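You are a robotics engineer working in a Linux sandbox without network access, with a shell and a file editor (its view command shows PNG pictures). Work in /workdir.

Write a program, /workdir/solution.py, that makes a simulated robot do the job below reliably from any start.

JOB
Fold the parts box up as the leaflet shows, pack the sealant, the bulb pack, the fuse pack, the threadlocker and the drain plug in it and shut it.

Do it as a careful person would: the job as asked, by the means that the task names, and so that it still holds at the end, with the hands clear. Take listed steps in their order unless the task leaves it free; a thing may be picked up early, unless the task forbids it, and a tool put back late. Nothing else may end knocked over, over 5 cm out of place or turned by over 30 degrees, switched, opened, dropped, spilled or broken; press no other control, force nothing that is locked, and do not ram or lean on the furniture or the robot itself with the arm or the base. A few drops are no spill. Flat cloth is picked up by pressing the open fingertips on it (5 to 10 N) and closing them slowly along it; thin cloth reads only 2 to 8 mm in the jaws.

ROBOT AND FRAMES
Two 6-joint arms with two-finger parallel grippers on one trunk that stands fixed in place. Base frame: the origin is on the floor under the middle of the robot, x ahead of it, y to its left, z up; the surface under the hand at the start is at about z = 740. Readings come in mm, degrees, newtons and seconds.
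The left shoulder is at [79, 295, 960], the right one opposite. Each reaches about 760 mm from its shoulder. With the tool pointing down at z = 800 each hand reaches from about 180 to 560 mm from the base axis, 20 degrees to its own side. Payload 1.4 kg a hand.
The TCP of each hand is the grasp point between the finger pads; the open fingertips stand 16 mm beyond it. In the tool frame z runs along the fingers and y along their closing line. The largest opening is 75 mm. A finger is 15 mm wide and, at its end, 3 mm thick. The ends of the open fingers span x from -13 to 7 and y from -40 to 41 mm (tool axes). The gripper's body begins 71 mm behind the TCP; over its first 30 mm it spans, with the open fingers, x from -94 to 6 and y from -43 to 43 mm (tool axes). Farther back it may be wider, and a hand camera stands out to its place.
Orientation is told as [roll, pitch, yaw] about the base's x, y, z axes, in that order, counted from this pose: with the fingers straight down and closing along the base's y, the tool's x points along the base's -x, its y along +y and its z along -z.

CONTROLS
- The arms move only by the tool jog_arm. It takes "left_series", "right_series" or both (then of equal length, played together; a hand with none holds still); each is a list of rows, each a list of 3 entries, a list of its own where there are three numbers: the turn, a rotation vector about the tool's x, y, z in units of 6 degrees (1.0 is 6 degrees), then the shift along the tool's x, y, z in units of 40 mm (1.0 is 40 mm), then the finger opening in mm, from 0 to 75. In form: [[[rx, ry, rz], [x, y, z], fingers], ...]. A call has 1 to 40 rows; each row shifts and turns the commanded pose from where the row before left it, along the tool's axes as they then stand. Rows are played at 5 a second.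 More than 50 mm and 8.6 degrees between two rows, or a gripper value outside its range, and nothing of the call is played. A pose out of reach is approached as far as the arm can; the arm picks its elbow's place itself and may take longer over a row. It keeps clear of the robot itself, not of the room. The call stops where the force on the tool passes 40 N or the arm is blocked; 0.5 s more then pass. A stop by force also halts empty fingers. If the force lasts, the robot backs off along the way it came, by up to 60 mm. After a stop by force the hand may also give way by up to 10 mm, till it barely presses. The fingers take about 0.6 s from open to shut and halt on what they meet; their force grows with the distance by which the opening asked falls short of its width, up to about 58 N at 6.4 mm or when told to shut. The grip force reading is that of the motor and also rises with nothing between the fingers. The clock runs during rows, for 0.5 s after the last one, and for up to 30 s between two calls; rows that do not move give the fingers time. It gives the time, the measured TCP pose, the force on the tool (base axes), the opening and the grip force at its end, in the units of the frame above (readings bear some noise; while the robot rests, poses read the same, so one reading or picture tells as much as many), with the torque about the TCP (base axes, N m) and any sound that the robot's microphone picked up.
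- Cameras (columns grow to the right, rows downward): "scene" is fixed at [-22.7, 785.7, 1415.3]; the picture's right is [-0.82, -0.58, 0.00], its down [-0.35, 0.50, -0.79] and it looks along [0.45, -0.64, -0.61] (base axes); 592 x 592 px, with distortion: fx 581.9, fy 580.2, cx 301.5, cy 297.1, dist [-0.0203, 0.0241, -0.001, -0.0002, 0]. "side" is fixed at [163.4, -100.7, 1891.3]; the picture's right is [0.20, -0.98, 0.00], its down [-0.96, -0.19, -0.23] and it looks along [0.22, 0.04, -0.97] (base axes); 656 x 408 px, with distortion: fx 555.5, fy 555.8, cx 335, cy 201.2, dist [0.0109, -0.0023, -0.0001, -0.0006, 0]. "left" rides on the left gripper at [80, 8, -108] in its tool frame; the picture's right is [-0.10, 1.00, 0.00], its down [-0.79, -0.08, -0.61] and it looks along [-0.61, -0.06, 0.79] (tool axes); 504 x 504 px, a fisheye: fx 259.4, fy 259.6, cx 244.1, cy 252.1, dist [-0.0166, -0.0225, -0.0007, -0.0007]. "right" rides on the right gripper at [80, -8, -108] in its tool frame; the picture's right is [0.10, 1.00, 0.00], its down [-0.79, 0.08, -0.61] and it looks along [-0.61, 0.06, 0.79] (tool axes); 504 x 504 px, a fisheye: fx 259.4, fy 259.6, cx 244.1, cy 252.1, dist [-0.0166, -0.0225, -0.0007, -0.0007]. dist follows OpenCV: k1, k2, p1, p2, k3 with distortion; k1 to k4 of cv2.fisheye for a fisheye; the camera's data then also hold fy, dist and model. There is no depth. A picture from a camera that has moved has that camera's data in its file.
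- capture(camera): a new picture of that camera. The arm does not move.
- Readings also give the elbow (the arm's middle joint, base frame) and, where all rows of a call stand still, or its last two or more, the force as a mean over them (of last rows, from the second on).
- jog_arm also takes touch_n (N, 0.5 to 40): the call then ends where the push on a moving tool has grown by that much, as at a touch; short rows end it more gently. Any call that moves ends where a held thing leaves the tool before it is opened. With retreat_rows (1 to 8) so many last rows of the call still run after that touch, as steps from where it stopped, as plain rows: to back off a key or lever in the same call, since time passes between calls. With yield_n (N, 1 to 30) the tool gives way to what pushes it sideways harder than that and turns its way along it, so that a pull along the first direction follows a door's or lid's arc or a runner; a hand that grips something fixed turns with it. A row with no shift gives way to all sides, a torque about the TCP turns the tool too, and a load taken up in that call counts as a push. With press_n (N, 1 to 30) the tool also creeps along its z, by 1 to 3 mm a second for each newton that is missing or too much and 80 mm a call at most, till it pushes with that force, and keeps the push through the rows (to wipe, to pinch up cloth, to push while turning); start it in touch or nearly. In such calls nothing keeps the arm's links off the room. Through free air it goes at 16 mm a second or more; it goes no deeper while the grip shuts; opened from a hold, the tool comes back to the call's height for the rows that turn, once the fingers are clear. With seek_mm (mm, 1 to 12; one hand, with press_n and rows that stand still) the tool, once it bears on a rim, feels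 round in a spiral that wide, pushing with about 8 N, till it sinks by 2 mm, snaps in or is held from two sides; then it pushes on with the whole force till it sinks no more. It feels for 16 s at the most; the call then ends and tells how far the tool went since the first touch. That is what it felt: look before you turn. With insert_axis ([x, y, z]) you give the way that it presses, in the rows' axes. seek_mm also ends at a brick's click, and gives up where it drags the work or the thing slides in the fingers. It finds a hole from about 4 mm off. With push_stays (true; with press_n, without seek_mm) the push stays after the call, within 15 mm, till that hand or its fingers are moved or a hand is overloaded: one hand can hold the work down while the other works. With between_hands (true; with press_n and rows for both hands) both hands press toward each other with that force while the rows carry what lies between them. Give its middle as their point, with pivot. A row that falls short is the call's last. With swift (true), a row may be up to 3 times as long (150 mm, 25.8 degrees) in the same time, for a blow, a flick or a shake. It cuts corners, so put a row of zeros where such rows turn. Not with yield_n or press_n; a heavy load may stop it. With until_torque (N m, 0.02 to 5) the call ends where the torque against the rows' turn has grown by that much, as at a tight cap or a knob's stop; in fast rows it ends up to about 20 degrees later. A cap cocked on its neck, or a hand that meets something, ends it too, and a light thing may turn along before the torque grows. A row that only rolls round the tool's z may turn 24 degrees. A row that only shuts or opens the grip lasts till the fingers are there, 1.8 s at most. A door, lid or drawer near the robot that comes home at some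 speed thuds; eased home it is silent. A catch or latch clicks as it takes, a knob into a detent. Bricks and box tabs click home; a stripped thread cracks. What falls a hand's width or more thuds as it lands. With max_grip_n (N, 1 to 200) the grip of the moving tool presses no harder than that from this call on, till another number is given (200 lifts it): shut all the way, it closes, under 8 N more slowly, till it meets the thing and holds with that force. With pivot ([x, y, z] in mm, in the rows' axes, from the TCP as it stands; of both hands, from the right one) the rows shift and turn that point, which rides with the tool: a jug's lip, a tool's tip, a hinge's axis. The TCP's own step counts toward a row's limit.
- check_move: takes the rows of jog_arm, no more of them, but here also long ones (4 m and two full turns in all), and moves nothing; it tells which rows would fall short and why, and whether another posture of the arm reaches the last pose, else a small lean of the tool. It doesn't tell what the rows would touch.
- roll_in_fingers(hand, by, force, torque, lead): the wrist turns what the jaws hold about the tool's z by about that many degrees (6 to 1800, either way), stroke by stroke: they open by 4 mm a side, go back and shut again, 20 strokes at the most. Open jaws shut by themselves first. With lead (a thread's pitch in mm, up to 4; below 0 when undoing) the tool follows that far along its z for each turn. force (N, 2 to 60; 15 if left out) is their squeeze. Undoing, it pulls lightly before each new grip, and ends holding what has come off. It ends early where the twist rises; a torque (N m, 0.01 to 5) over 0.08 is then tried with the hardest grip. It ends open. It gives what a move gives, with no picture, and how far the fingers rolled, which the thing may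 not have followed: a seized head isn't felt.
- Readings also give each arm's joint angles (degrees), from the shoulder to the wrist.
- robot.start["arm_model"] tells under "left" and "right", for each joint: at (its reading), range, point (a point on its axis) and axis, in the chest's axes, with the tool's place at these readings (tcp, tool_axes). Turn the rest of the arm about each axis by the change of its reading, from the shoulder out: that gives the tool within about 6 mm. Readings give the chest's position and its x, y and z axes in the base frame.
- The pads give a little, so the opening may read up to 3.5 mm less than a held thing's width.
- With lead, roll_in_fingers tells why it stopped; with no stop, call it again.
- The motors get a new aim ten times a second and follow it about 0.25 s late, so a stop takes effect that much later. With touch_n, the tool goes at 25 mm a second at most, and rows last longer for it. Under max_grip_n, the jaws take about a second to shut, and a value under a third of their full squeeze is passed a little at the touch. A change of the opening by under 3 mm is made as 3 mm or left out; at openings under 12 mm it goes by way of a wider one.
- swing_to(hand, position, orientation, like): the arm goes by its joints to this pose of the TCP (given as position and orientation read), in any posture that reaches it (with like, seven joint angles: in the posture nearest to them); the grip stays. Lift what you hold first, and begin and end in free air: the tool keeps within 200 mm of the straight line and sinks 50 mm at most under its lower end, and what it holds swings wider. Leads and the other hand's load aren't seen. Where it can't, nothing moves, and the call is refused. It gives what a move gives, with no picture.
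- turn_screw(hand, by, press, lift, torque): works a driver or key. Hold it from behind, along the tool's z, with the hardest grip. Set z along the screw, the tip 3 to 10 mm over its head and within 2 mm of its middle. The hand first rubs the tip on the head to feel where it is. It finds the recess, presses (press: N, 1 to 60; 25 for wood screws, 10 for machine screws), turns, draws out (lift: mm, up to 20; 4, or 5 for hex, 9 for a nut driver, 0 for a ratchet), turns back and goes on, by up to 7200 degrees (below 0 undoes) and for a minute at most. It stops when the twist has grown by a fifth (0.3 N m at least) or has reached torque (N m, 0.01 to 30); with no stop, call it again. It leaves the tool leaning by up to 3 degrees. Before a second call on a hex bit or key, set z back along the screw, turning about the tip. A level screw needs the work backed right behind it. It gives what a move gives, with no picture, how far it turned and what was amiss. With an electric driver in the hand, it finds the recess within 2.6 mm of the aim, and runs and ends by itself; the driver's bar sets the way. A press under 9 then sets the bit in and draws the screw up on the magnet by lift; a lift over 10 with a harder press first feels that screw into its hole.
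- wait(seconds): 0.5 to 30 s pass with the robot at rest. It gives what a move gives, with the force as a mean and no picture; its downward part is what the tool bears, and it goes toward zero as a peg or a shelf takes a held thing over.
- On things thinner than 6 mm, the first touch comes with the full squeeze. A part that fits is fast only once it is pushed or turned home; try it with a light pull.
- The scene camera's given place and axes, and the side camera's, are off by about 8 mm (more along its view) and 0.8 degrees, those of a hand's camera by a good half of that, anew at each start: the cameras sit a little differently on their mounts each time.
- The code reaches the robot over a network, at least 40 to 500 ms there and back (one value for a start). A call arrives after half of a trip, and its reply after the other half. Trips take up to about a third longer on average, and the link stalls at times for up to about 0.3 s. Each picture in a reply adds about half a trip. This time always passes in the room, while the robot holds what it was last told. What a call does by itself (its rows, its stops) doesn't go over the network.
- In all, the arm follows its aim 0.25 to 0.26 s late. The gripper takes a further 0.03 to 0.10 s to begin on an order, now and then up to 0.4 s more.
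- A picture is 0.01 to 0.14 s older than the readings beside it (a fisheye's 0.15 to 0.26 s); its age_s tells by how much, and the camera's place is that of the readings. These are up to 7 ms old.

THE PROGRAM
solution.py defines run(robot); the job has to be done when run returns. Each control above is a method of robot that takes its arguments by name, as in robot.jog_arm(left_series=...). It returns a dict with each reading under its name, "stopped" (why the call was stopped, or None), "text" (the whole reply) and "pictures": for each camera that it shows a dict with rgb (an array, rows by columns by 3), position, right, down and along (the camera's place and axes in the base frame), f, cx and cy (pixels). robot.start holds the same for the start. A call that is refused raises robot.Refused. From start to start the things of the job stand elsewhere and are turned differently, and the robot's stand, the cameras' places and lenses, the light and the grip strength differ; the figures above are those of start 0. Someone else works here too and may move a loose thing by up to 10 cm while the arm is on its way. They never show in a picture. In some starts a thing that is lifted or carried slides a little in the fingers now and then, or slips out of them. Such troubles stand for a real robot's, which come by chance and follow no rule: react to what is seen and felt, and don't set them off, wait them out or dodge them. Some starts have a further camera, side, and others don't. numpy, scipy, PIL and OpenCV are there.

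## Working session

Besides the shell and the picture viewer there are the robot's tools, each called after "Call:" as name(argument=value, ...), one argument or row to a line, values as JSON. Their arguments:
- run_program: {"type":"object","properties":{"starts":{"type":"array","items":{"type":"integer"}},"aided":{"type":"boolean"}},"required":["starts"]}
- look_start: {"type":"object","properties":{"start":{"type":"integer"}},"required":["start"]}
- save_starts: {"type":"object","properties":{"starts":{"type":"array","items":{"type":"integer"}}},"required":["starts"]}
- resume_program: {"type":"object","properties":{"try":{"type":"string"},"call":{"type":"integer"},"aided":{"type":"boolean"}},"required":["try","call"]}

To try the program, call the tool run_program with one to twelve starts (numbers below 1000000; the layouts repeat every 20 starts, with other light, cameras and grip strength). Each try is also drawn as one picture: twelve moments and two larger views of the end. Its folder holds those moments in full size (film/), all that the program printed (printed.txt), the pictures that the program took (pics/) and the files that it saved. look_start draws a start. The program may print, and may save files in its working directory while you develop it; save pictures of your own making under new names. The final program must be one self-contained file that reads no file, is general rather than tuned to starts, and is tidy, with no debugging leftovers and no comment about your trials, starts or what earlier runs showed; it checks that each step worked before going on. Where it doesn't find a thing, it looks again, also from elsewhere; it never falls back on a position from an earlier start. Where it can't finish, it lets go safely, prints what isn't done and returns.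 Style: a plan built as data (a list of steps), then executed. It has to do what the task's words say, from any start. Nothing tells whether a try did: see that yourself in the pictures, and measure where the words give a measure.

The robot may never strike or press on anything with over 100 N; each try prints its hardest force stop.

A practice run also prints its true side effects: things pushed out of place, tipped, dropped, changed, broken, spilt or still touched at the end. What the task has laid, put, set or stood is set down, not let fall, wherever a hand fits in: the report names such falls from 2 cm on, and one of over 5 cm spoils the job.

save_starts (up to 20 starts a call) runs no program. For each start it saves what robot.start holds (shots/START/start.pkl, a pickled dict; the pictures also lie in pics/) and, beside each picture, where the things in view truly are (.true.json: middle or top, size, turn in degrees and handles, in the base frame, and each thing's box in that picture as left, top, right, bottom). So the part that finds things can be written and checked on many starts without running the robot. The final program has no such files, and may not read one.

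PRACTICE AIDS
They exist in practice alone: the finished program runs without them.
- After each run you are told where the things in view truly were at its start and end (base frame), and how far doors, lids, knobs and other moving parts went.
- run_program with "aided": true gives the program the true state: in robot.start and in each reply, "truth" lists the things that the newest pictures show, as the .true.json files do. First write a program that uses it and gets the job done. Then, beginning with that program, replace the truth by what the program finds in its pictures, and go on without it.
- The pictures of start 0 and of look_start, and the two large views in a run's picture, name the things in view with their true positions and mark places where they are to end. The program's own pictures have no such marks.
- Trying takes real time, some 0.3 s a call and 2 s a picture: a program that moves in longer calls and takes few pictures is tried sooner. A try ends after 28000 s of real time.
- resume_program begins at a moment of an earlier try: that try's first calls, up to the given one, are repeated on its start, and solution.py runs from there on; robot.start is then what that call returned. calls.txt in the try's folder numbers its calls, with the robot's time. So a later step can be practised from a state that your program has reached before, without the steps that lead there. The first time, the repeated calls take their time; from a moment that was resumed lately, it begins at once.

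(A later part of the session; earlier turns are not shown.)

```bash
cd /workdir && cat src/p4_motion.py src/p45_calib.py src/p5_bench.py
```

```text
# ---------------------------------------------------------------- moving the arms

# A waypoint: the true pose, the opening, the force to put on the work at the tool's point `at`,
# and a set-off of the joints on top of that.
Way = namedtuple("Way", "pose opening force at trim", defaults=(None, (0, 0, 0), fingertip(), 0))
ROW_LIMIT = (48, 8.3)
FRICTION = vec(0.27, 0.64, 0.64, 0.5, 0.5, 0.35)        # how far each joint trails its command


def read_pose(reply, name):
    roll, pitch, yaw = reply[name + "_orientation"]
    return frame(rz(yaw) @ ry(pitch) @ rx(roll) @ FINGERS_DOWN, reply[name + "_position"])


class Arm:
    """One arm. Its joints are soft, so each command is set off for friction and for the force wanted."""

    def __init__(self, name, reply):
        self.name, self.side = name, SIDE[name]
        self.told_camera = inverse(read_pose(reply, name)) @ camera_pose(reply["pictures"][name])
        self.usual = joints_for(self.side, frame(FINGERS_DOWN, (345, 295 * self.side, 935)))[0]
        self.set_errors(np.zeros(15))
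        self.heading = np.zeros(6)                      # which way each joint last went
        self.lean = np.zeros(6)                         # joint set-off that makes the force
        self.opening = 75.0
        self.note(reply)
        self.sent = read_pose(reply, name)
        self.aim = self.pose

    def set_errors(self, errors):
        """Takes the joints' offsets, the camera's on its mount and the tool's shift in the usual posture."""
        self.errors, self.offsets, self.camera = errors, errors[:6], self.told_camera @ small_move(errors[6:12])
        self.root = errors[12:] + (forward(self.side, self.usual) - forward(self.side, self.usual + self.offsets))[:3, 3]

    def note(self, reply):
        self.read = joints_for(self.side, read_pose(reply, self.name))[0]
        self.force = np.array(reply[self.name + "_contact_force"])
        self.width = reply[self.name + "_grip_width"]

    def pose_at(self, q):
        return shifted(forward(self.side, q), self.root)

    def balls_at(self, q, opening):
        return arm_balls(self.side, q, opening) + (*self.root, 0)

    @property
    def pose(self):
        return self.pose_at(self.read + self.offsets)

    def balls(self):
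        return self.balls_at(self.read + self.offsets, self.width)

    def reach(self, pose):
        """The true joint angles for a pose, and how far they stay from their ends."""
        return joints_for(self.side, shifted(pose, -self.root))

    def miss(self, way):
        return norm(apply(self.pose, way.at) - apply(way.pose, way.at))

    def joints(self, pose):
        q, margin = self.reach(pose)
        if margin < 0.5:
            raise Trouble(f"the {self.name} arm does not reach {np.round(pose[:3, 3])}")
        return q

    def commands(self, ways, step, rotation):
        """The poses and openings to command along the waypoints; the arm's aim moves on to the last one."""
        aim, lean, opening, heading, last = self.aim, self.lean, self.opening, self.heading, self.sent
        previous, commands = self.reach(aim)[0] + lean, []
        for way in ways:
            torque = jacobian(self.side, self.joints(way.pose), way.at).T @ np.asarray(way.force, float)
            new_lean = np.degrees(torque / JOINT_STIFFNESS) + way.trim
            new_opening = opening if way.opening is None else way.opening
            if new_opening > opening and opening == self.opening < self.width - 4:
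                opening = max(new_opening, self.width)  # out of a grip the fingers open at once
            count = max(steps_between(aim, way.pose, step, rotation), math.ceil(abs(new_lean - lean).max() / 2.5))
            for k, pose in enumerate(between(aim, way.pose, count, way.at), 1):
                q = self.joints(pose) + lean + (new_lean - lean) * k / count
                heading = np.clip(heading + (q - previous) / 0.15, -1, 1)
                previous = q
                command = np.clip(q - self.offsets + heading * FRICTION, *(JOINT_RANGE + (1, -1)).T)
                command[2] = max(command[2], ELBOW_BEND + 12)
                target = forward(self.side, command)
                fingers = float(opening + (new_opening - opening) * k / count)
                commands += [(part, fingers) for part in between(last, target, steps_between(last, target, *ROW_LIMIT))]
                last = target
            aim, lean, opening = way.pose, new_lean, new_opening
        self.aim, self.lean, self.opening, self.heading = aim, lean, opening, heading
        return commands or [(last, float(opening))]

    def way_back(self, pose, fingers):
        return [(part, float(fingers)) for part in between(self.sent, pose, steps_between(self.sent, pose, 20, 4))]

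    def row(self, pose, fingers):
        move, self.sent = inverse(self.sent) @ pose, pose
        return [(turn_of(move[:3, :3]) / 6).tolist(), (move[:3, 3] / 40).tolist(), fingers]


class Hands:
    """Both arms and the link to the robot."""

    def __init__(self, robot):
        self.robot = robot
        self.arms = {name: Arm(name, robot.start) for name in SIDE}
        self.heard = ""
        self.waiting = None

    def other(self, arm):
        return self.arms["left" if arm.name == "right" else "right"]

    def note(self, reply):
        for arm in self.arms.values():
            arm.note(reply)
        self.heard += str(reply.get("heard") or "")

    def play(self, queues, **options):
        """Plays up to 40 commands an arm. Gives why it was cut short, if it was."""
        series = {arm.name + "_series": [arm.row(*command) for command in queue] for arm, queue in queues.items()}
        reply = self.robot.jog_arm(**series, **options)
        self.note(reply)
        why = reply["stopped"] or next((str(reply[key]) for key in reply if "out of reach" in key), None)
        if why:                                         # the robot now aims both arms at where they are
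            for arm in self.arms.values():
                wanted, arm.sent = arm.sent, read_pose(reply, arm.name)
                if arm not in queues and arm.lean.any():
                    self.waiting = {arm: arm.way_back(wanted, arm.opening)}
            if self.waiting:
                waiting, self.waiting = self.waiting, None
                self.play(waiting)
        return why

    def move(self, paths, step=8.0, rotation=5.0, still=0, **options):
        """Takes each arm along its waypoints, `step` mm a row, then stands for `still` rows."""
        queues = {arm: arm.commands(ways, step, rotation) for arm, ways in paths.items()}
        while any(queues.values()):
            count = max(map(len, queues.values())) + still
            queues, still = {arm: queue + queue[-1:] * (count - len(queue)) for arm, queue in queues.items()}, 0
            why = self.play({arm: queue[:40] for arm, queue in queues.items()}, **options)
            row = re.search(r"row (\d+)", why or "")
            if not why:
                queues = {arm: queue[40:] for arm, queue in queues.items()}
            elif "left the tool" in why and row:
                done = int(row[1])
                queues = {arm: arm.way_back(*queue[done - 1]) + queue[done:] for arm, queue in queues.items()}
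            else:
                for arm in queues:
                    arm.aim, arm.lean, arm.heading = arm.pose, np.zeros(6), np.zeros(6)
                raise Trouble(f"a move was cut short: {why}")

    def track(self, arm, ways, within=2.5, times=3, trim=0, **options):
        """Goes from waypoint to waypoint and works off what the arm falls short of each; gives the set-off reached."""
        for way in ways:
            for _ in range(times):
                self.move({arm: [way._replace(trim=trim)]}, **options)
                trim = trim + 0.8 * (arm.joints(way.pose) - arm.read - arm.offsets)
                if arm.miss(way) < within:
                    break
        return trim


# ---------------------------------------------------------------- where the hands truly are

Shot = namedtuple("Shot", "arm picture postures")
ERROR_SPREAD = vec(0.5, 0.35, 0.6, 2.2, 1.8, 2.8, 4, 4, 5, 0.3, 0.3, 0.3, 1.3, 1.3, 1.3)
SHOT_SPREAD = vec(0.8, 0.8, 0.8, 0.25, 0.25, 0.25)


def view_of(shot):
    balls = np.vstack([arm.balls_at(read + arm.offsets, width) for arm, (read, width) in shot.postures.items()])
    return View(shot.picture, shot.arm.pose_at(shot.postures[shot.arm][0] + shot.arm.offsets) @ shot.arm.camera, balls)


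def sighting(shot, box, leeway, reaches):
    """Where a shot has the box, told in the camera's frame, and the weight to give that. None if it is unclear."""
    view = view_of(shot)
    fit = fit_box(box, view, {"pose": leeway}, reaches)
    if fit.found < 25 or fit.share < 0.7:
        return None
    lever = np.eye(6)
    lever[:3, 3:] = np.radians(np.cross(np.eye(3), fit.box.pose[:3, 3] - view.eye)).T
    scatter = fit.scatter + lever @ np.diag(SHOT_SPREAD ** 2) @ lever.T
    return shot, inverse(view.pose) @ fit.box.pose, np.linalg.inv(np.linalg.cholesky(scatter))


def calibrate(arms, shots, box):
    """Finds the arms' errors and the box's place that make all shots agree. Gives the shots that do agree."""
    first = box.pose

    def misses(values):
        box.pose = small_move(vec(*values[:2], 0, 0, 0, values[2]), first[:3, 3]) @ first
        for arm, errors in zip(arms, np.split(values[3:], len(arms))):
            arm.set_errors(errors * ERROR_SPREAD)
        seen = [(shot.arm.pose_at(shot.postures[shot.arm][0] + shot.arm.offsets) @ shot.arm.camera @ pose, weight)
                for shot, pose, weight in sightings]
        return [weight @ vec(*(T - box.pose)[:3, 3], *turn_of(T[:3, :3] @ box.pose[:3, :3].T)) for T, weight in seen]

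    values = np.concatenate([np.zeros(3)] + [arm.errors / ERROR_SPREAD for arm in arms])
    for leeway, reaches in (((25, 25, 20, 3, 3, 5), (40, 28, 18, 12, 8, 5, 3)), ((12, 12, 12, 2, 2, 2), (12, 8, 5, 3))):
        sightings = list(filter(None, (sighting(shot, box, leeway, reaches) for shot in shots)))
        values = least_squares(lambda v: np.concatenate([v[:3] / 100, v[3:], *misses(v)]), values,
                               loss="soft_l1", f_scale=2, max_nfev=20).x
        left_over = misses(values)
    return [shot for (shot, _, _), miss in zip(sightings, left_over) if norm(miss) < 6]
# ---------------------------------------------------------------- the work place

class Bench:
    """The hands together with what is known of the things round them."""

    def __init__(self, robot):
        self.hands = Hands(robot)
        self.arms = self.hands.arms
        self.box = None
        self.blocks = []                                # (low, high, pose) of things to keep off
        self.random = np.random.default_rng(1)

    def room(self, arm, q, opening):
        """How much more room than needed the arm has: to the other arm, the chest, the table and the rest."""
        balls = arm.balls_at(q, opening)
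        hand = balls[:HAND_BALL_COUNT + 4]
        lowest = (hand[:, 2] - hand[:, 3]).min() - TABLE
        gaps = [gap_to_balls(balls, self.hands.other(arm).balls()) - 28, gap_to_block(balls, *CHEST_PLATE) - 22,
                lowest - 30, self.box.gap(hand) - 22 if self.box and lowest < 290 else 99]
        return vec(*gaps, min([gap_to_block(balls, *block) for block in self.blocks], default=99) - 22)

    def route(self, arm, goal, opening):
        """Joint angles that lead to the goal without touching anything."""
        start = arm.reach(arm.aim)[0]
        need = np.minimum(0, np.minimum(self.room(arm, start, opening), self.room(arm, goal, opening)) - 3)

        def line(a, b):
            return np.linspace(a, b, int(abs(a - b).max() / 3.5) + 2)[1:]

        def free(a, b):
            return all((self.room(arm, q, opening) >= need).all() and joints_for(arm.side, forward(arm.side, q))[1] > 0.5
                       for q in self.random.permutation(line(a, b)))

        def drawn_off(q, reach):
            shift = self.random.normal(vec(0, 0.3 * arm.side, 0.7) * reach, 0.4 * reach)
            drawn, margin = joints_for(arm.side, shifted(forward(arm.side, q), shift))
            return drawn if margin > 1 and free(q, drawn) else q

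        if free(start, goal):
            return line(start, goal)
        for attempt in range(120):
            first, last = (drawn_off(q, 50 + 2 * attempt) for q in (start, goal))
            if free(first, last):
                return np.vstack([line(start, first), line(first, last), line(last, goal)])
        raise Trouble(f"the {arm.name} arm has no free way to {np.round(arm.pose_at(goal)[:3, 3])}")

    def travel(self, arm, way, still=0):
        """A quick move through free air."""
        opening = arm.opening if way.opening is None else way.opening
        route = self.route(arm, arm.joints(way.pose), max(opening, arm.opening))
        ways = [Way(arm.pose_at(q), way.opening) for q in route]
        self.hands.move({arm: ways}, step=45, rotation=8, still=still)

    def move(self, arm, *ways, **options):
        self.hands.move({arm: ways}, **options)
```

```bash
cd /workdir && cat src/p3_vision.py
```

```text
# ---------------------------------------------------------------- pictures

def camera_pose(picture):
    axes = np.array([picture["right"], picture["down"], picture["along"]], float).T
    return frame(Rotation.from_matrix(axes).as_matrix(), picture["position"])


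def unit(vectors):
    return vectors / (np.linalg.norm(vectors, axis=-1, keepdims=True) + 1e-9)


def small_move(values, centre=np.zeros(3)):
    """A shift and a turn about `centre`, from six numbers."""
    R = turn(values[3:])
    return frame(R, centre - R @ centre + values[:3])


class View:
    """A picture, where it was taken from, and the balls of the robot that stand in its way."""

    def __init__(self, picture, pose, balls):
        self.lens, self.pose, self.eye = picture, pose, pose[:3, 3]
        self.balls = balls[np.linalg.norm(balls[:, :3] - self.eye, axis=1) > balls[:, 3] + 22]
        rgb = cv2.GaussianBlur(picture["rgb"].astype(np.float32), (0, 0), 0.6) + 8
        red, green, blue = np.log(rgb).transpose(2, 0, 1)
        self.light, self.warm, self.green = np.log(rgb.mean(axis=2)), red - blue, green - (red + blue) / 2

    def pixels(self, points):
        x, y, z = np.moveaxis(apply(inverse(self.pose), points), -1, 0)
        k = self.lens["dist"]
        if self.lens["model"] == "fisheye":
            radius = np.hypot(x, y) + 1e-9
            angle = np.minimum(1.5, np.arctan2(radius, z))
            scale = angle * np.polyval([*k[3::-1], 1], angle ** 2) / radius
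            u, v = x * scale, y * scale
        else:
            x, y = np.clip([x, y] / np.maximum(z, 1), -2, 2)
            square = x * x + y * y
            scale = np.polyval([k[4], k[1], k[0], 1], square)
            u = x * scale + 2 * k[2] * x * y + k[3] * (square + 2 * x * x)
            v = y * scale + 2 * k[3] * x * y + k[2] * (square + 2 * y * y)
        return np.stack([self.lens["f"] * u + self.lens["cx"], self.lens["fy"] * v + self.lens["cy"]], axis=-1)

    def shows(self, points):
        """Which of the points (n, 3) lie in the picture and are not hidden by the robot."""
        pixels, sight = self.pixels(points), points - self.eye
        far = np.linalg.norm(sight, axis=1)
        shown = ((pixels > 3) & (pixels < vec(*self.light.shape[::-1]) - 4)).all(axis=1)
        shown &= sight @ self.pose[:3, 2] > 0.47 * far
        sight = sight / far[:, None]
        for *centre, radius in self.balls:
            along = sight @ (centre - self.eye)
            shown &= (along < 0) | (along > far + radius) | (norm(centre - self.eye) ** 2 - along ** 2 > (radius + 3) ** 2)
        for low, high in [CHEST_PLATE]:
            first, last = np.sort([(low - self.eye) / (sight + 1e-9), (high - self.eye) / (sight + 1e-9)], axis=0)
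            shown &= np.maximum(0, first.max(axis=1)) > np.minimum(far, last.min(axis=1))
        return shown

    @staticmethod
    def values(image, pixels):
        flat = pixels.reshape(len(pixels), -1, 2).astype(np.float32)
        return cv2.remap(image, flat, None, cv2.INTER_LINEAR, borderMode=cv2.BORDER_REPLICATE).reshape(pixels.shape[:-1])


# ---------------------------------------------------------------- finding the box by its edges

# How an edge shows: card against grey, a dashed cut, card against card, the dark line of a flat crease.
OUTLINE, FLUTES, SHADE, CREASE = range(4)
PANEL_NAMES = list(PANELS)
Edges = namedtuple("Edges", "panel point along outward kind")


def rim_pieces(length=9.0):
    """Short pieces of every panel's rim: the panel, the panel joined on there or -1, the middle, the way out."""
    pieces = []
    for index, (name, panel) in enumerate(PANELS.items()):
        kin = [other for other in PANELS if other == panel.parent or PANELS[other].parent == name]
        for a, b in zip(panel.outline, np.roll(panel.outline, -1, axis=0)):
            count, out = int(norm(b - a) / length), unit(vec(b[1] - a[1], a[0] - b[0]))
            out = -out if inside_outline(((a + b) / 2 + 0.5 * out)[None], panel.outline)[0] else out
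            for point in (a + (b - a) * (k + 0.5) / count for k in range(count)):
                joined = [other for other in kin if inside_outline((point + out)[None], PANELS[other].outline)[0]]
                pieces.append((index, PANEL_NAMES.index(joined[0]) if joined else -1, *point, CARD / 2, *out, 0))
    pieces = np.array(pieces)
    return pieces[:, 0].astype(int), pieces[:, 1].astype(int), pieces[:, 2:5], pieces[:, 5:]


RIM_PANEL, RIM_JOINED, RIM_POINT, RIM_OUT = rim_pieces()


def carried_by(name):
    """The numbers of a panel and of those that hang on it."""
    return [PANEL_NAMES.index(name)] + [k for other in HINGED if PANELS[other].parent == name for k in carried_by(other)]


def placed(frames, panel, points, share=1.0):
    """Points (share 1) or directions (share 0) of panels, in the base frame."""
    return np.einsum("nij,nj->ni", frames[panel, :3, :3], points) + share * frames[panel, :3, 3]


def first_panel(frames, eye, points, skip=-1):
    """The first panel on the line of sight through each point, or -1, and how far beyond the point it lies."""
    far = np.linalg.norm(points - eye, axis=1)
    found, beyond = np.full(len(points), -1), np.full(len(points), np.inf)
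    for index, panel in enumerate(PANELS.values()):
        start = apply(inverse(frames[index]), eye)
        sight = (points - eye) @ frames[index, :3, :3]
        share = (CARD / 2 - start[2]) / (sight[:, 2] + 1e-9)
        hit = start[:2] + share[:, None] * sight[:, :2]
        near = (hit > panel.outline.min(axis=0)).all(axis=1) & (hit < panel.outline.max(axis=0)).all(axis=1)
        near = np.flatnonzero(near & (share > 0) & ((share - 1) * far < beyond) & (index != skip))
        near = near[inside_outline(hit[near], panel.outline)]
        found[near], beyond[near] = index, (share[near] - 1) * far[near]
    return found, beyond


def visible_edges(frames, view, panels=None):
    """The pieces of rim that the view should show, with the way to the outside of each in the picture."""
    chosen = np.isin(RIM_PANEL, panels) if panels else slice(None)
    panel, joined, middle, out = RIM_PANEL[chosen], RIM_JOINED[chosen], RIM_POINT[chosen], RIM_OUT[chosen]
    along = np.cross(Z, out)
    sight = view.eye - placed(frames, panel, middle)
    far = np.linalg.norm(sight, axis=1)
    facing, above = ((sight * placed(frames, panel, axis, 0)).sum(axis=1) / far for axis in (out, 0 * out + Z))
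    face = np.where((facing > 0) == (above > 0), -1, 1)[:, None] * Z
    rim = middle + face * CARD / 2
    across = unit(np.cross(sight, placed(frames, panel, along, 0)))
    across *= np.sign((across * placed(frames, panel, out + face, 0)).sum(axis=1))[:, None]
    points = placed(frames, panel, rim)
    beside, depth = first_panel(frames, view.eye, points + 3.5 * across, panel)
    clear = view.shows(points) & view.shows(points + 4 * across) & (apply(inverse(frames[0]), points)[:, 2] > -6)
    clear &= (first_panel(frames, view.eye, points - 2 * across, panel)[1] > -3) & (depth > -3)
    flat = (joined > panel) & ((frames[panel, :3, 2] * frames[joined, :3, 2]).sum(axis=1) > 0.9)
    kinds = {OUTLINE: beside < 0,
             FLUTES: (joined < 0) & (abs(out[:, 0]) > 0.7) & (facing > 0.45) & (far < 1.7 * view.lens["f"]),
             SHADE: (beside >= 0) & (beside != joined) & (depth > 8) & ((facing < 0.2) | (abs(out[:, 0]) < 0.7)),
             CREASE: flat & (above > 0.5) & (far < 1.2 * view.lens["f"])}
    picks = [np.flatnonzero(clear & kinds[kind]) for kind in kinds]
    kind, pick = np.repeat(list(kinds), list(map(len, picks))), np.concatenate(picks)
    outward = unit(view.pixels(points[pick] + across[pick]) - view.pixels(points[pick]))
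    point = np.choose(kind[:, None], [rim[pick], middle[pick], rim[pick], middle[pick] + Z * CARD / 2])
    return Edges(panel[pick], point, along[pick], outward, kind)


def edge_strength(frames, view, edges, reach):
    """How much the picture looks like each edge, from 0 to 1, at steps of half a pixel across it."""
    centres, along = placed(frames, edges.panel, edges.point), placed(frames, edges.panel, edges.along, 0)
    line = view.pixels(centres[:, None] + np.linspace(-3.6, 3.6, 5)[:, None] * along[:, None])
    offsets = np.arange(-2 * reach - 8, 2 * reach + 9) / 2
    pixels = line[:, :, None] + offsets[:, None] * edges.outward[:, None, None]
    warm, light = view.values(view.warm, pixels).mean(axis=1), view.values(view.light, pixels)
    shade, dashes = light.mean(axis=1), light.std(axis=1)

    def at(profile, *steps):
        return np.mean([np.roll(profile, -step, axis=1)[:, 8:-8] for step in steps], axis=0)

    strength = np.choose(edges.kind[:, None], [
        (at(warm, -3) - at(warm, 3)) / 0.3, (at(dashes, -1, 0, 1) - 0.02) / 0.1,
        abs(at(shade, -3) - at(shade, 3)) / 0.4, (at(shade, -8, 8) - at(shade, -1, 1)) / 0.12])
    return offsets[8:-8], np.tanh(np.maximum(0, strength))


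def edge_score(box, view, panels=None, reach=2):
    """How many pieces of rim the picture bears out, less a toll for each that it should show."""
    frames = box.frames()
    edges = visible_edges(frames, view, panels)
    if not len(edges.kind):
        return 0.0
    return float((edge_strength(frames, view, edges, reach)[1].max(axis=1) - 0.3).sum())


Fit = namedtuple("Fit", "box doubt scatter found share")


def fit_box(box, view, leeway, reaches=(14, 9, 6, 4, 3)):
    """Moves the box and its creases until its edges lie on those in the picture.

    `leeway` tells how far each of the six pose numbers ("pose") and each named crease may be off. The fit
    holds the moved box, each crease's remaining doubt, the pose's covariance, the count of edges found
    and their share of those sought.
    """
    names = [name for name in leeway if name != "pose"]
    spread = vec(*leeway["pose"], *(leeway[name] for name in names))
    centre = box.pose[:3, 3]

    def moved(values):
        changes = {name: box.angles[name] + change for name, change in zip(names, values[6:])}
        return Box(small_move(values[:6], centre) @ box.pose, box.angles | changes)

    values = np.zeros(len(spread))
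    for reach in reaches:
        frames = moved(values).frames()
        edges = visible_edges(frames, view)
        if (edges.kind < SHADE).sum() < 10:
            return Fit(box, dict(zip(names, spread[6:])), np.diag(spread[:6] ** 2), 0, 0.0)
        offsets, strength = edge_strength(frames, view, edges, reach)
        here = view.pixels(placed(frames, edges.panel, edges.point))
        slopes = np.array([((view.pixels(placed(moved(values + 0.1 * step).frames(), edges.panel, edges.point)) - here)
                            * edges.outward).sum(axis=1) / 0.1 for step in np.eye(len(values))]).T
        inner = strength[:, 1:-1]
        peaks = np.where((inner >= strength[:, :-2]) & (inner > strength[:, 2:]) & (inner > 0.25), inner, 0)
        change, rows = np.zeros(len(values)), np.arange(len(peaks))
        for width in np.geomspace(reach, max(0.7, reach / 5), 8):
            off = offsets[1:-1] - (slopes @ change)[:, None]
            best = (peaks ** 2 / (1 + (off / width) ** 2)).argmax(axis=1)
            miss = off[rows, best]
            weight = peaks[rows, best] ** 2 / (1 + (miss / width) ** 2) ** 2 * np.where(edges.kind < SHADE, 1, 0.4)
            weight /= max(1.5, width) ** 2
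            normal = slopes.T @ (slopes * weight[:, None]) + np.diag(spread ** -2.0)
            change += np.linalg.solve(normal, slopes.T @ (weight * miss) - (values + change) / spread ** 2)
        values += change
    found = (peaks[rows, best] > 0) & (abs(miss) < 1.6)
    scatter = np.linalg.inv(normal)
    doubt = dict(zip(names, np.sqrt(np.diag(scatter))[6:]))
    return Fit(moved(values), doubt, scatter[:6, :6], int(found.sum()), float(found[edges.kind < SHADE].mean()))


def search_crease(box, view, name, low, high):
    """The angle of one crease that the picture bears out best."""
    angles = np.arange(low, high + 1, 2.5)
    scores = [edge_score(Box(box.pose, box.angles | {name: angle}), view, carried_by(name)) for angle in angles]
    return float(angles[np.argmax(scores)])


# ---------------------------------------------------------------- the table seen from above

Ground = namedtuple("Ground", "shown light warm green")


class Grid:
    """Points of the table at even steps, from `low` to `high`."""

    def __init__(self, low, high, step):
        self.step = step
        x, y = np.meshgrid(*(np.arange(a, b, step) for a, b in zip(low, high)), indexing="ij")
        self.points = np.dstack([x, y, np.full(x.shape, TABLE)])

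    def laid(self, view, height=0.0):
        """The view laid onto the grid, at that height over the table."""
        points = self.points + height * Z
        shown = view.shows(points.reshape(-1, 3)).reshape(points.shape[:2]) & (unit(points - view.eye)[..., 2] < -0.25)
        pixels = view.pixels(points)
        return Ground(shown, *(view.values(image, pixels) for image in (view.light, view.warm, view.green)))

    def ground(self, view, height=0.0):
        """The same, with the bare table's shade and colour taken out."""
        shown, *layers = self.laid(view, height)
        return Ground(shown, *(layer - bare for layer, bare in zip(layers, table_colour(view))))

    def stamp(self, shapes, half):
        """A picture of convex shapes (points from the middle, and a value), each drawn over those before."""
        count = int(half / self.step)
        picture = np.zeros((2 * count + 1, 2 * count + 1), np.float32)
        for points, value in shapes:
            corners = np.int32(16 * (points[:, 1::-1] / self.step + count))
            cv2.fillConvexPoly(picture, cv2.convexHull(corners), value, shift=4)
        return picture

    def best_match(self, pose, yaws, score_of):
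        """Turns and shifts a pose to where `score_of` (a turned pose, to a score for each grid point) is highest."""
        best = -np.inf, pose
        for yaw in yaws:
            turned = about(pose[:3, 3], Z, yaw) @ pose
            score = score_of(turned)
            if score.max() > best[0]:
                best = score.max(), frame(turned[:3, :3], self.points[np.unravel_index(score.argmax(), score.shape)])
        return best


WHOLE_TABLE = Grid((120, -690), (840, 690), 3.0)
SURE_TABLE = Grid((300, -520), (700, 520), 12.0)


def table_colour(view):
    shown, *layers = SURE_TABLE.laid(view)
    if shown.sum() < 20:
        return 0, 0, 0
    warm, far = abs(layers[1]), np.linalg.norm(SURE_TABLE.points - view.eye, axis=2)
    grey = shown & (warm <= np.percentile(warm[shown], 15) + 0.08)
    return [np.median(layer[grey & (far <= np.median(far[grey]))]) for layer in layers]


def matched(evidence, stamp):
    return cv2.filter2D(np.float32(evidence), -1, np.float32(stamp), borderType=cv2.BORDER_CONSTANT)


def shadow_of(points, view):
    """Where the lines of sight through the points meet the table."""
    sight = points - view.eye
    return view.eye + sight * ((TABLE - view.eye[2]) / np.minimum(sight[:, 2:], -20))


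def corners_of(low, high):
    return np.array([[x, y, z] for x in (low[0], high[0]) for y in (low[1], high[1]) for z in (low[2], high[2])], float)


def search_box(box, views, yaws):
    """The place on the table where the box's outline best covers what has the card's colour in the views."""
    grounds = [WHOLE_TABLE.ground(view) for view in views]
    cards = [np.where((g.warm > 0.25) & (g.warm < 1.0) & (abs(g.green) < 0.2), 1, -1) * g.shown for g in grounds]

    def score_of(pose):
        panels = [apply(T, np.pad(panel.outline, ((0, 0), (0, 1))))
                  for panel, T in zip(PANELS.values(), Box(pose, box.angles).frames())]
        stamps = [WHOLE_TABLE.stamp([(shadow_of(points, view) - pose[:3, 3], 1) for points in panels], 375) for view in views]
        return sum(map(matched, cards, stamps))

    return Box(WHOLE_TABLE.best_match(box.pose, yaws, score_of)[1], box.angles)


def middle_of(grounds, layer):
    """The median of one layer over the views that show each point."""
    stack = np.ma.array([layer(ground) for ground in grounds], mask=[~ground.shown for ground in grounds])
    return np.ma.median(stack, axis=0).filled(0)


def outlined(pose, near, far, half):
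    return apply(pose, corners_of((near, -half, 0), (far, half, 0)))


STAND_HALF, STAND_LEAN, STAND_LENGTH = 212.0, 26.0, 305.0


def find_stand(views):
    """The middle of the front edge of the leaflet's white stand, or None."""
    grounds = [WHOLE_TABLE.ground(view) for view in views]
    pale = np.clip(middle_of(grounds, lambda g: np.where(g.warm < 0.25, g.light + g.warm, 0)), -0.1, 0.3)

    def score_of(pose):
        shapes = [(outlined(pose, -12, 18, STAND_HALF + 25), -1), (outlined(pose, 1.5, 18, STAND_HALF), 1)]
        stamp = WHOLE_TABLE.stamp(shapes, 250)
        score = matched(pale, np.where(stamp > 0, 1 / (stamp > 0).sum(), stamp / (stamp < 0).sum()))
        return score * (WHOLE_TABLE.points[..., 0] > 400)

    score, pose = WHOLE_TABLE.best_match(np.eye(4), np.arange(-35, 36, 1.0), score_of)
    return pose if score > 0.09 else None


# ---------------------------------------------------------------- the things to pack

# `hue` is the main colour as (warm, green). Each shape has its corners and what it shows of that hue
# and of brightness, from -1 to 1. `grip` is where along its length the thing is taken.
Kind = namedtuple("Kind", "length width height hue shapes grip")


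def slab(near, far, half, low, high):
    return corners_of((near, -half, low), (far, half, high))


def drum(radius, low, high):
    return np.array([[*(radius * vec(*cos_sin(angle))), z] for angle in range(0, 360, 30) for z in (low, high)])


def carton(length, width, height, hue, band):
    x, y = length / 2, width / 2
    return Kind(length, width, height, hue, [
        (slab(-x - 7, x + 7, y + 7, 0, height), -1, 0), (slab(-x, x, y, 0, height), 0.4, 0),
        (slab(-x, -0.4 * x, y, height, height), -0.5, band), (slab(-0.4 * x, x, y, height, height), 1, 0)], 0)


KINDS = {
    "sealant": carton(105, 30, 22, (0.95, 0.36), -0.6),
    "bulb pack": carton(70, 36, 23, (-0.94, -0.06), 1),
    "fuse pack": carton(60, 40, 18, (-0.19, 0.64), 1),
    "threadlocker": Kind(83, 32, 20, (0.94, -0.44), [
        (slab(-48, 16, 23, 2, 18), -1, 0), (slab(9, 38, 4.5, 8, 14), -0.5, 1.5), (slab(-41, 9, 15, 4, 17), 1, 0),
        (slab(-34, 0, 10, 20, 20), -0.3, 0.5)], -16),
    "drain plug": Kind(20, 20, 23, (0.4, -0.08), [
        (drum(17, 0, 20), -0.3, 0), (drum(10, 0, 9), 0, -0.5), (drum(10.5, 10.5, 11.5), 1.5, 0), (drum(6.5, 12, 23), -0.3, 0),
        (drum(6.5, 23, 23), -0.3, 0.7)], 0)}


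def hue_share(kind, ground):
    """How much of the thing's own colour each point of the ground has, from 0 to 1."""
    warm, green = np.array(kind.hue) / norm(kind.hue) ** 2
    along, across = ground.warm * warm + ground.green * green, ground.warm * green - ground.green * warm
    return np.clip(1.8 * (along - 2.5 * abs(across)), 0, 1)


def fit_thing(kind, views, near):
    """How well the thing fits near that point, from 0 to 1, and its pose there."""
    views = sorted((view for view in views if view.shows(near[None])[0]), key=lambda view: norm(view.eye - near))[:3]
    if not views:
        return 0.0, None
    half = kind.length / 2 + 60
    grid = Grid(near[:2] - half - 25, near[:2] + half + 25, 1.0 if kind.length < 30 else 1.5)
    grounds = [grid.ground(view) for view in views]
    layers = [(g.shown * (2 * hue_share(kind, g) - 1), g.shown * np.clip(g.light / 0.3, -1, 1)) for g in grounds]
    close = np.linalg.norm(grid.points[..., :2] - near[:2], axis=2) < 12 + kind.length / 5

    def score_of(pose):
        score, best, bare = 0, 0, 0
        for view, (hue, light) in zip(views, layers):
            cast = [(shadow_of(apply(pose, corners), view) - pose[:3, 3], *rest) for corners, *rest in kind.shapes]
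            hues, lights = (grid.stamp([(shape[0], shape[k]) for shape in cast], half) for k in (1, 2))
            score += matched(hue, hues) + matched(light, lights)
            best, bare = best + abs(hues).sum() + abs(lights).sum(), bare - hues.sum()
        return (score - bare) / (best - bare) * close

    pose = frame(None, (*near[:2], TABLE))
    if kind.length > kind.width:
        pose = grid.best_match(pose, range(0, 360, 15), score_of)[1]
    return grid.best_match(pose, range(-10, 11, 2) if kind.length > kind.width else [0], score_of)


def search_thing(kind, views, grid, taken=(), tries=5):
    """The best fit of a thing among the spots of the grid that have its colour and none of it round them."""
    share = middle_of([grid.ground(view, 0.55 * kind.height) for view in views], lambda g: hue_share(kind, g))
    outer = kind.length / 2 + 14
    stamp = grid.stamp([(drum(outer + 12, 0, 0), -1), (drum(outer, 0, 0), 0), (drum(0.6 * kind.width, 0, 0), 1)], outer + 15)
    score = matched(share, np.where(stamp > 0, 1 / (stamp > 0).sum(), 3 * stamp / (stamp < 0).sum()))
    for middle, radius in taken:
        score[np.linalg.norm(grid.points - middle, axis=2) < radius] = 0
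    best = 0.0, None
    for _ in range(tries):
        if score.max() < 0.02 or best[0] > 0.55:
            break
        spot = grid.points[np.unravel_index(score.argmax(), score.shape)]
        score[np.linalg.norm(grid.points - spot, axis=2) < outer] = 0
        best = max(best, fit_thing(kind, views, spot + Z * kind.height / 2), key=lambda fit: fit[0])
    return best
```

```bash
cd /workdir && cat src/p6_fold.py; cat dev/mk.py; cat dev/lib.py
```

```text
# ---------------------------------------------------------------- folding

class Folder:
    """The hand movements that fold the box. Poses are told in the box's frame."""

    def __init__(self, bench):
        self.bench, self.box = bench, bench.box
        names = ("left", "right") if self.box.mirrored else ("right", "left")
        self.front, self.back = (bench.arms[name] for name in names)

    def way(self, pose, opening=None, force=(0, 0, 0), at=fingertip()):
        flip = vec(1, -1, 1) if self.box.mirrored else 1
        return Way(self.box.tool_pose(pose), opening, self.box.pose[:3, :3] @ np.asarray(force, float), at * flip)

    def yaw_of(self, arm):
        """The yaw at which the fingers close across the box, with the camera on the arm's own side."""
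        return 90 if arm is self.front else -90

    def raise_hand(self, arm, height):
        """Takes off any force, then lifts the fingertips straight up to that height."""
        rise = TABLE + height - apply(arm.aim, fingertip())[2]
        self.bench.move(arm, Way(arm.aim), Way(shifted(arm.aim, Z * max(0, rise))), step=20)

    def hold(self, arm, x, y, pitch=40, above=75):
        """Presses the card on the table with the fingertips."""
        def at_height(z, force=0):
            return self.way(hand_pose((x, y, z), self.yaw_of(arm), pitch, at=vec(7, 0, 16)), 24, (0, 0, -force), vec(7, 0, 16))

        self.bench.travel(arm, at_height(above))
        self.bench.move(arm, at_height(12), step=20)
        self.bench.move(arm, at_height(2), at_height(2, 22), step=4)

    def break_crease(self, arm, name, along, yaw, pitch=0, angle=45, reach=None, press=21, grip=12.5, tilt=3.5):
        """Lifts a flat panel: one fingertip presses behind the crease, the other takes its edge, and the hand rolls."""
        panel = PANELS[name]
        out, axis = panel.outward, fold_axis(name)
        span = (reach or panel.length) + 8
        inner = -np.sign(rz(yaw)[:, 1] @ out)
        point = panel.hinge + abs(axis) * along - 8 * out + Z * (CARD / 2 - 1)

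        push = -Z - 0.25 * out

        def rolled(by, opening, height=0, force=0, command=None):
            at = fingertip(inner, opening) + vec(6 * (pitch > 0), 0, 0)
            pose = about(point, axis, by - tilt) @ hand_pose(point, yaw, pitch, at=at)
            return self.way(shifted(pose, Z * height), opening if command is None else command, force * push, at)

        wide, tight = min(75, span + 7), span - 3
        self.bench.travel(arm, rolled(0, wide, 35))
        self.bench.move(arm, rolled(0, wide, 9), step=20)
        self.bench.move(arm, rolled(0, wide), rolled(0, wide, force=press), step=4)
        self.bench.move(arm, rolled(0, tight, force=press, command=0), still=4, max_grip_n=grip)
        self.bench.move(arm, *(rolled(by, tight, force=press, command=0) for by in np.arange(6, angle + 1, 6)), step=12, rotation=6.5)
        self.bench.move(arm, rolled(angle, tight, force=press, command=wide), rolled(angle, wide), rolled(angle - 10, wide, 50), step=15)

    def fold_over(self, arm, name, along, yaw, pitch, peak, press, dwell, roll=0, opening=56):
        """Takes a raised panel by its edge, folds it over as far as `peak` and keeps it pressed there."""
        panel, start = PANELS[name], self.box.angles[name]
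        out, axis, length = panel.outward, fold_axis(name), panel.length
        hinge = panel.hinge + abs(axis) * along
        at = fingertip(np.sign(rz(yaw)[:, 1] @ out), opening) + 6 * X
        radius = 35

        def tip(u, z, push=0, toward=90):
            c, s = cos_sin(toward)
            return self.way(hand_pose(hinge + u * out + z * Z, yaw, pitch, roll, at), opening, push * (c * Z - s * out), at)

        def behind(angle, push=0, gap=1.4):
            c, s = cos_sin(angle)
            return tip(radius * c + gap * s, radius * s - gap * c, push, min(160, 1.25 * angle - 22.5))

        def resistance(angle):
            return 5 * min(1, (angle - start + 5) / 55)

        c, s = cos_sin(start)
        depth = min(length * s - 4, length - radius)
        self.bench.travel(arm, tip(length * c + 10, length * s + 35))
        self.bench.move(arm, tip(length * c + 10, length * s - depth), step=15)
        ways = []
        for angle in np.arange(start, 90, 8):
            c, s = cos_sin(angle)
            share = (angle - start) / (90 - start)
            ways.append(tip(length * c - 9 * max(0, 1 - angle / 70), length * s - depth - (length - radius - depth) * share, 0.8 * resistance(angle)))
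        self.bench.move(arm, *ways, behind(90, resistance(90)), step=8)
        trim = 0
        for angle in (104, 120, 136):
            if angle <= peak:
                trim = self.bench.hands.track(arm, [behind(angle, resistance(angle))], trim=trim, within=4, step=5)
                self.peek(arm, name, angle)
        if peak > 136:
            self.bench.move(arm, *(behind(136 + (peak - 136) * share, 5 + (press - 5) * share)._replace(trim=trim * (1 - share))
                                   for share in (0.3, 0.6, 1)), step=4, still=2)
        self.bench.hands.robot.wait(seconds=dwell)
        self.peek(arm, name)
        back = [behind(angle, gap=4) for angle in np.arange(peak - 10, 85, -12)]
        self.bench.move(arm, *back, tip(16, radius), tip(16, length + 25), step=14)

    def fold_ear(self, arm, side, end, peak, dwell=0, pitch=0):
        """Grips an ear of a standing side and turns it in about its crease, as far as `peak`."""
        s, e = {"far": 1, "near": -1}[side], {"back": 1, "front": -1}[end]
        wall = side + " side"
        hinge = vec(101.5 * s, 78.2 * e, 35)
        grip = hand_pose(hinge + Y * e * (39 + 5 * s), -90 * s * e, pitch)
        rest = first = self.box.angles[f"{side} {end} ear"]

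        def turned(angle, opening, height=0, lean=88):
            pose = about(hinge, Z, s * e * angle) @ grip
            pose = about(apply(pose, fingertip()), Z, s * e * max(0, first - angle)) @ pose
            return self.way(shifted(about(PANELS[wall].hinge, fold_axis(wall), lean - 90) @ pose, Z * height), opening)

        while first < rest + 70 and min(arm.reach(turned(angle, 0).pose)[1] for angle in (rest, first)) < 3:
            first += 3
        self.peek(arm, first)
        wide, lean = min(75, 30 + first - rest), self.box.angles[wall]
        self.bench.travel(arm, turned(rest, wide, 55, lean))
        self.bench.move(arm, turned(rest, wide, 0, lean), step=15)
        self.bench.move(arm, *(turned(rest + (first - rest) * share, wide * (1 - share) + 13 * share) for share in (0.25, 0.5, 0.75, 1)))
        self.bench.move(arm, turned(first, 0), still=4, max_grip_n=25)
        self.peek(arm)
        self.bench.move(arm, *(turned(angle, 0) for angle in np.linspace(first, peak, 20)[1:]), step=10, rotation=8, still=5 * dwell)
        self.peek(arm)
        self.bench.move(arm, *(turned(angle, 0) for angle in np.linspace(peak, 86, 9)[1:]), turned(86, 0, lean=95), step=10, rotation=8.2)
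        self.peek(arm)
        self.bench.move(arm, turned(86, 26, lean=95), still=1, max_grip_n=200)
        self.bench.move(arm, turned(86, 26, 55, 95), step=20)

    def on_inner_wall(self, wall, curl, along):
        """A point on the inner wall's outer face, `along` from its crease."""
        top = np.interp(curl, (0, 40, 150, 180), (0, 10, 20, 65))
        angles = dict.fromkeys(HINGED, 0) | {"front wall": wall, "wall top": top, "inner wall": curl - top}
        return apply(panel_frames(angles)["inner wall"], (0, -141.3 - along, 0))

    def raise_front(self, x=-5, pitch=30, last=130):
        """Scoops under the inner wall's edge, grips it, curls it over and raises the front wall with it."""
        arm = self.front

        def scoop(point, opening=32, force=(0, 0, 0)):
            at = fingertip(-1, opening) + 6 * X
            return self.way(about(point, X, 45) @ hand_pose(point + x * X, 0, pitch, 0, at), opening, force, at)

        def held(wall, curl, opening=0, drawn=0, force=(0, 0, 0)):
            point = self.on_inner_wall(wall, curl, 22 + drawn) + x * X
            pose = hand_pose(point, 0, pitch, 0, fingertip(-1, CARD) + 6 * X)
            return self.way(about(point, X, 90 - wall - curl) @ pose, opening, force)

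        angles = self.box.angles
        edge = self.on_inner_wall(angles["front wall"], angles["wall top"] + angles["inner wall"], 50.9)
        self.bench.travel(arm, scoop(vec(0, -206, 40)))
        self.bench.move(arm, scoop(vec(0, -206, 14)), step=15)
        self.bench.move(arm, scoop(vec(0, -206, 6)), scoop(vec(0, edge[1] + 12, 6)),
                        scoop(self.on_inner_wall(8, 37, 22), force=(0, 2, 2)), held(8, 37, 13), step=5)
        self.bench.move(arm, held(8, 37), still=4, max_grip_n=40)
        self.peek(arm)
        path = [held(8 + 82 * share, 37 + (last - 127) * share, force=(0, 2 + 2 * share, -2.5)) for share in np.linspace(0, 1, 16)[1:]]
        self.bench.move(arm, *path, step=10, rotation=7.5, still=1)
        self.peek(arm)
        self.bench.hands.track(arm, path[-1:], within=4, still=10)
        self.peek(arm)
        self.bench.move(arm, held(70, 34), held(52, 26), step=10, rotation=7.5)
        self.bench.move(arm, held(52, 26, 22), held(52, 26, 22, 55), step=15, max_grip_n=200)

    def roll_front(self, along=32):
        """One fingertip turns the inner wall down over the ears; then both fingers squeeze it home."""
        arm = self.front

        def prongs(point, roll, opening, force=(0, 0), command=None):
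            at = fingertip(1, opening)
            return self.way(hand_pose(point, 0, 0, roll, at), opening if command is None else command, (0, *force), at)

        def pushing(facing):
            wall = np.interp(facing, (first, max(160, first + 50)), (rest, 91))
            roll, inward, down = (np.interp(facing, (140, 160, 180, 215, 245), values) for values in (
                (45, 42, 28, 5, 0), (3, 5, 5, 4, 2), (1, 2, 3, 4, 3)))
            point = self.on_inner_wall(wall, facing - wall, along + np.interp(facing, (200, 245), (0, 6)))
            outside = -83.5 - 48 * cos_sin(wall)[0] - 20 * (facing < 135)
            return prongs(point, roll, (point[1] - outside) / cos_sin(roll)[0], (inward, -down))

        rest = self.box.angles["front wall"]
        first = rest + self.box.angles["wall top"] + self.box.angles["inner wall"]
        touch = self.on_inner_wall(rest, first - rest, along)
        self.bench.travel(arm, prongs(touch + vec(0, -45, 25), 45, 50))
        self.bench.move(arm, prongs(touch + vec(0, -14, 2), 45, 50), step=15)
        trim = 0
        for facing in np.arange(245, first + 5, -17)[::-1]:
            trim = self.bench.hands.track(arm, [pushing(facing)], trim=trim, step=6, times=2, within=4)
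            self.peek(arm, round(facing), round(arm.miss(pushing(facing)), 1))
        self.bench.move(arm, prongs((0, -55, 20), 0, 36, (-1, -3)), prongs((0, -52, 12), -3, 38, (0, -3)),
                        prongs((0, -51, 5), -5, 40, (0, -5)), step=4, still=1)

    def hook_tabs(self):
        """Squeezes the inner wall upright at its foot, then rolls the hand, which shears the tabs down into their slots."""
        arm = self.front

        def squeezing(roll, opening, down, height=7, command=0):
            at = fingertip(-1, opening)
            pose = about(vec(0, -83, 53), X, min(0, roll + 5)) @ hand_pose((0, -83, height), 0, 0, max(roll, -5), at)
            return self.way(pose, command, (0, 0, -down), at)

        self.peek(arm)
        self.bench.move(arm, squeezing(-5, 26, 3), still=4, max_grip_n=25)
        self.peek(arm)
        self.bench.move(arm, squeezing(-5, 16, 2), still=4, max_grip_n=200)
        self.peek(arm)
        self.bench.move(arm, squeezing(-3, 10, 4, 9), still=1, max_grip_n=12)
        for roll in (-10, -15, -20):
            self.bench.move(arm, squeezing(roll, 10 - 0.6 * (roll + 5), 7, 9), rotation=3, still=1)
            self.peek(arm, roll)
        self.bench.move(arm, squeezing(-20, 25, 0, 11, 34), squeezing(0, 15, 0, 14, 50), max_grip_n=200)
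        self.peek(arm)
        self.raise_hand(arm, 85)

    def press_tabs(self, x=0, press=24):
        """Presses on the wall's top until the tabs click home."""
        arm = self.front

        def on_top(z, force=0):
            return self.way(hand_pose((x, -78, z), 90), 20, (0, 0, -force))

        self.bench.travel(arm, on_top(85))
        self.bench.move(arm, on_top(60), step=10)
        self.bench.move(arm, on_top(55), on_top(55, press), step=4, still=2)
        self.bench.move(arm, on_top(55), on_top(80), step=12)

    def on_lid(self, name, along, depth, wall, lid, flap=0, x=0):
        """A point of the lid or the flap at these angles: `along` from its crease and `depth` from its outer face."""
        angles = dict.fromkeys(HINGED, 0) | {"back wall": wall, "lid": lid, "flap": flap}
        return apply(panel_frames(angles)[name], (x, PANELS[name].hinge[1] + along, depth))

    def gripping_front(self, z, opening, force=0):
        return self.way(hand_pose((30, -78, z), 0, 10), opening, (0, 0, -force))

    def grip_front(self):
        """Grips the front wall, so that the box can neither slide nor tip."""
        self.bench.travel(self.front, self.gripping_front(90, 32))
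        self.bench.move(self.front, self.gripping_front(28, 32), step=12)
        self.bench.move(self.front, self.gripping_front(28, 0), still=4, max_grip_n=35)
        self.bench.move(self.front, self.gripping_front(28, 0, 10))

    def ungrip_front(self):
        self.bench.move(self.front, self.gripping_front(28, 0), self.gripping_front(28, 32), max_grip_n=200)
        self.bench.move(self.front, self.gripping_front(90, 32), step=15)

    def on_front(self, y, z, force=0):
        at = fingertip(1, 14)
        return self.way(hand_pose((40, y, z), 0, 0, 55, at), 14, (0, 0, -force), at)

    def hold_front(self):
        """Presses on the front wall's top, with the hand leaning out of the lid's way."""
        self.bench.travel(self.front, self.on_front(-95, 95))
        self.bench.move(self.front, self.on_front(-78, 63), step=12)
        self.bench.move(self.front, self.on_front(-77.5, 55), self.on_front(-77.5, 55, 18), step=4)

    def free_front(self):
        self.bench.move(self.front, self.on_front(-77, 56), self.on_front(-85, 62), self.on_front(-135, 66), step=10)

    def lift_lid(self, wall=55, pitch=35):
        """Grips the flap and lifts the lid and the back wall with it."""
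        arm, rest = self.back, self.box.angles["flap"]

        def held(angle, flap, opening=0, drawn=0):
            point = self.on_lid("flap", 24 + drawn, CARD / 2, angle, 0, flap)
            return self.way(about(point, X, angle + flap - 90) @ hand_pose(point, 0, pitch), opening)

        self.bench.travel(arm, held(0, rest, 30, 50))
        self.bench.move(arm, held(0, rest, 30), step=12)
        self.bench.move(arm, held(0, rest), still=4, max_grip_n=25)
        self.bench.move(arm, *(held(angle, min(rest, 138 - angle)) for angle in np.linspace(0, wall, 12)[1:]), step=14, still=10)
        self.peek(arm)
        self.bench.move(arm, *(held(angle, 138 - angle) for angle in np.linspace(wall, 18, 5)[1:]), step=20)
        self.bench.move(arm, held(18, rest, 36), held(18, rest, 36, 55), step=15, max_grip_n=200)

    def pushing_lid(self, wall, lid, along=132, gap=0, force=0, pitch=10, x=0):
        point = self.on_lid("lid", along, -gap, wall, lid, x=x)
        roll = np.interp(wall + lid, (90, 170), (-52, -40))
        c, s = cos_sin(wall + lid)
        return self.way(about(point, X, roll) @ hand_pose(point, 0, pitch), 14, force * vec(0, -s, c))

    def on_corner(self, lid, flap, reach, force=(0, 0), x=-15, pitch=18, wall=88, low=27):
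        """One fingertip on the lid, `reach` from its front edge, and the other on the flap."""
        upper = self.on_lid("lid", PANELS["lid"].length - reach, 0, wall, lid, x=x)
        line = upper - self.on_lid("flap", low, 0, wall, lid, flap, x)
        at = fingertip(1, norm(line))
        return self.way(hand_pose(upper, 0, pitch, math.degrees(math.atan2(line[2], line[1])), at), norm(line), (0, *force), at)

    def peek(self, arm, *names):
        pass
import glob
def source(): return ''.join(open(f).read() for f in sorted(glob.glob('/workdir/src/p*.py')))
import sys,pickle,json,os
sys.path.insert(0,'/workdir/dev')
import mk
open('/tmp/all_%d.py'%os.getpid(),'w').write(mk.source())
exec(compile(mk.source(),'/tmp/all_%d.py'%os.getpid(),'exec'))
np.set_printoptions(precision=1,suppress=True,linewidth=200)
TN={'left side':'near side','right side':'far side','left front ear':'near front ear','right front ear':'far front ear','left back ear':'near back ear','right back ear':'far back ear','left lid wing':'near wing','right lid wing':'far wing','lid flap':'flap'}
def short(n): return {'far wing':'FWi','near wing':'NWi'}.get(n) or (''.join(w[0] for w in n.split()).upper() if ' ' in n else n)
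CAL0={'left':(vec(0.09,0.68,-0.27,0.5,0.47,-3.48),vec(0.79,-2.75,-4.99,-0.04,-0.21,0.06)),
      'right':(vec(0.49,-0.1,0.82,-1.41,1.29,2.83),vec(2.04,3.91,1.78,0.05,0.04,0.1))}
class Tap:
    """logs every call"""
    def __init__(s,r): s.r=r;s.start=r.start;s.Refused=r.Refused;s.log=[('start',None,r.start)];s.extra=None
    def __getattr__(s,n):
        def f(**k):
            r=getattr(s.r,n)(**k);s.log.append((n,dict(k,extra=s.extra() if s.extra else None),r))
            if r.get('heard'): print('   SOUND',len(s.log)-1,r['heard'])
            return r
        return f
    def save(s):
        if not isinstance(s.r,Fake): pickle.dump(s.log,open('log.pkl','wb'))
def truth_into(box,truth,pose=True):
    got={}
    for t in truth:
        if t['name']=='parts box' and pose:
            box.pose=frame(rz(t['yaw']),[*t['centre'][:2],740])
            if abs(t['yaw'])>90: box.pose=box.pose@np.diag([-1.,1,1,1])
        if 'now' in t:
            n=t['name'][10:];n=TN.get(n,n)
            if box.mirrored: n=n.replace('near','@').replace('far','near').replace('@','far')
            got[n]=t['now']
    return got
class Fake:
    fake=True
    class Refused(Exception): pass
    def __init__(s,i):
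        s.start=pickle.load(open(f'/workdir/shots/{i}/start.pkl','rb'));s.T={h:read_pose(s.start,h) for h in SIDE};s.g={h:75 for h in SIDE};s.t=0
    def rep(s):
        r={'stopped':None,'text':'','clock':s.t,'pictures':s.start['pictures'],'truth':[]}
        for h in SIDE: r.update({h+'_position':s.T[h][:3,3],h+'_orientation':Rotation.from_matrix(s.T[h][:3,:3]@FINGERS_DOWN).as_euler('xyz',degrees=True),h+'_contact_force':[0,0,0],h+'_grip_width':s.g[h],h+'_finger_force':0})
        return r
    def jog_arm(s,**k):
        for h in SIDE:
            for t,p,g in k.get(h+'_series',[]): s.T[h]=s.T[h]@frame(turn(np.array(t)*6),np.array(p)*40);s.g[h]=g
        s.t+=.9+.2*len(k.get('left_series') or k['right_series'])
        return s.rep()
    def capture(s,camera): return s.rep()
    def wait(s,seconds): return s.rep()
def checked(bench):
    """offline: wanted poses stand for the true ones; prints tight places"""
    H=bench.hands;mv=H.move;import traceback
    def move(paths,*a,**k):
        for arm,ways in paths.items():
            o=H.other(arm);ob=arm_balls(o.side,joints_for(o.side,o.aim)[0],o.opening);A=arm.aim;g=arm.opening;worst={}
            for w in ways:
                g=g if w.opening is None else w.opening
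                for T in between(A,w.pose,steps_between(A,w.pose,20,8),w.at):
                    q,m=joints_for(arm.side,T);b=arm_balls(arm.side,q,g);body=b[FINGER_BALL_COUNT:]
                    for key,v,lim in (('arm',gap_to_balls(b,ob),18),('plate',gap_to_block(b,*CHEST_PLATE),16),('table',(body[:,2]-body[:,3]).min()-740,12),('box',bench.box.gap(body[:20]),6),('joint',m,4)):
                        if v<lim and v<worst.get(key,(99,))[0]: worst[key]=(round(v),q.round().astype(int).tolist() if key=='joint' else '')
                A=w.pose
            if worst:
                fr=[f for f in traceback.extract_stack() if f.name not in('move','travel','<module>','f')][-1]
                print('  tight',arm.name,fr.name,fr.lineno,worst)
        mv(paths,*a,**k)
        for arm in H.arms.values(): arm.read=joints_for(arm.side,arm.aim)[0]-arm.offsets
    H.move=move
```

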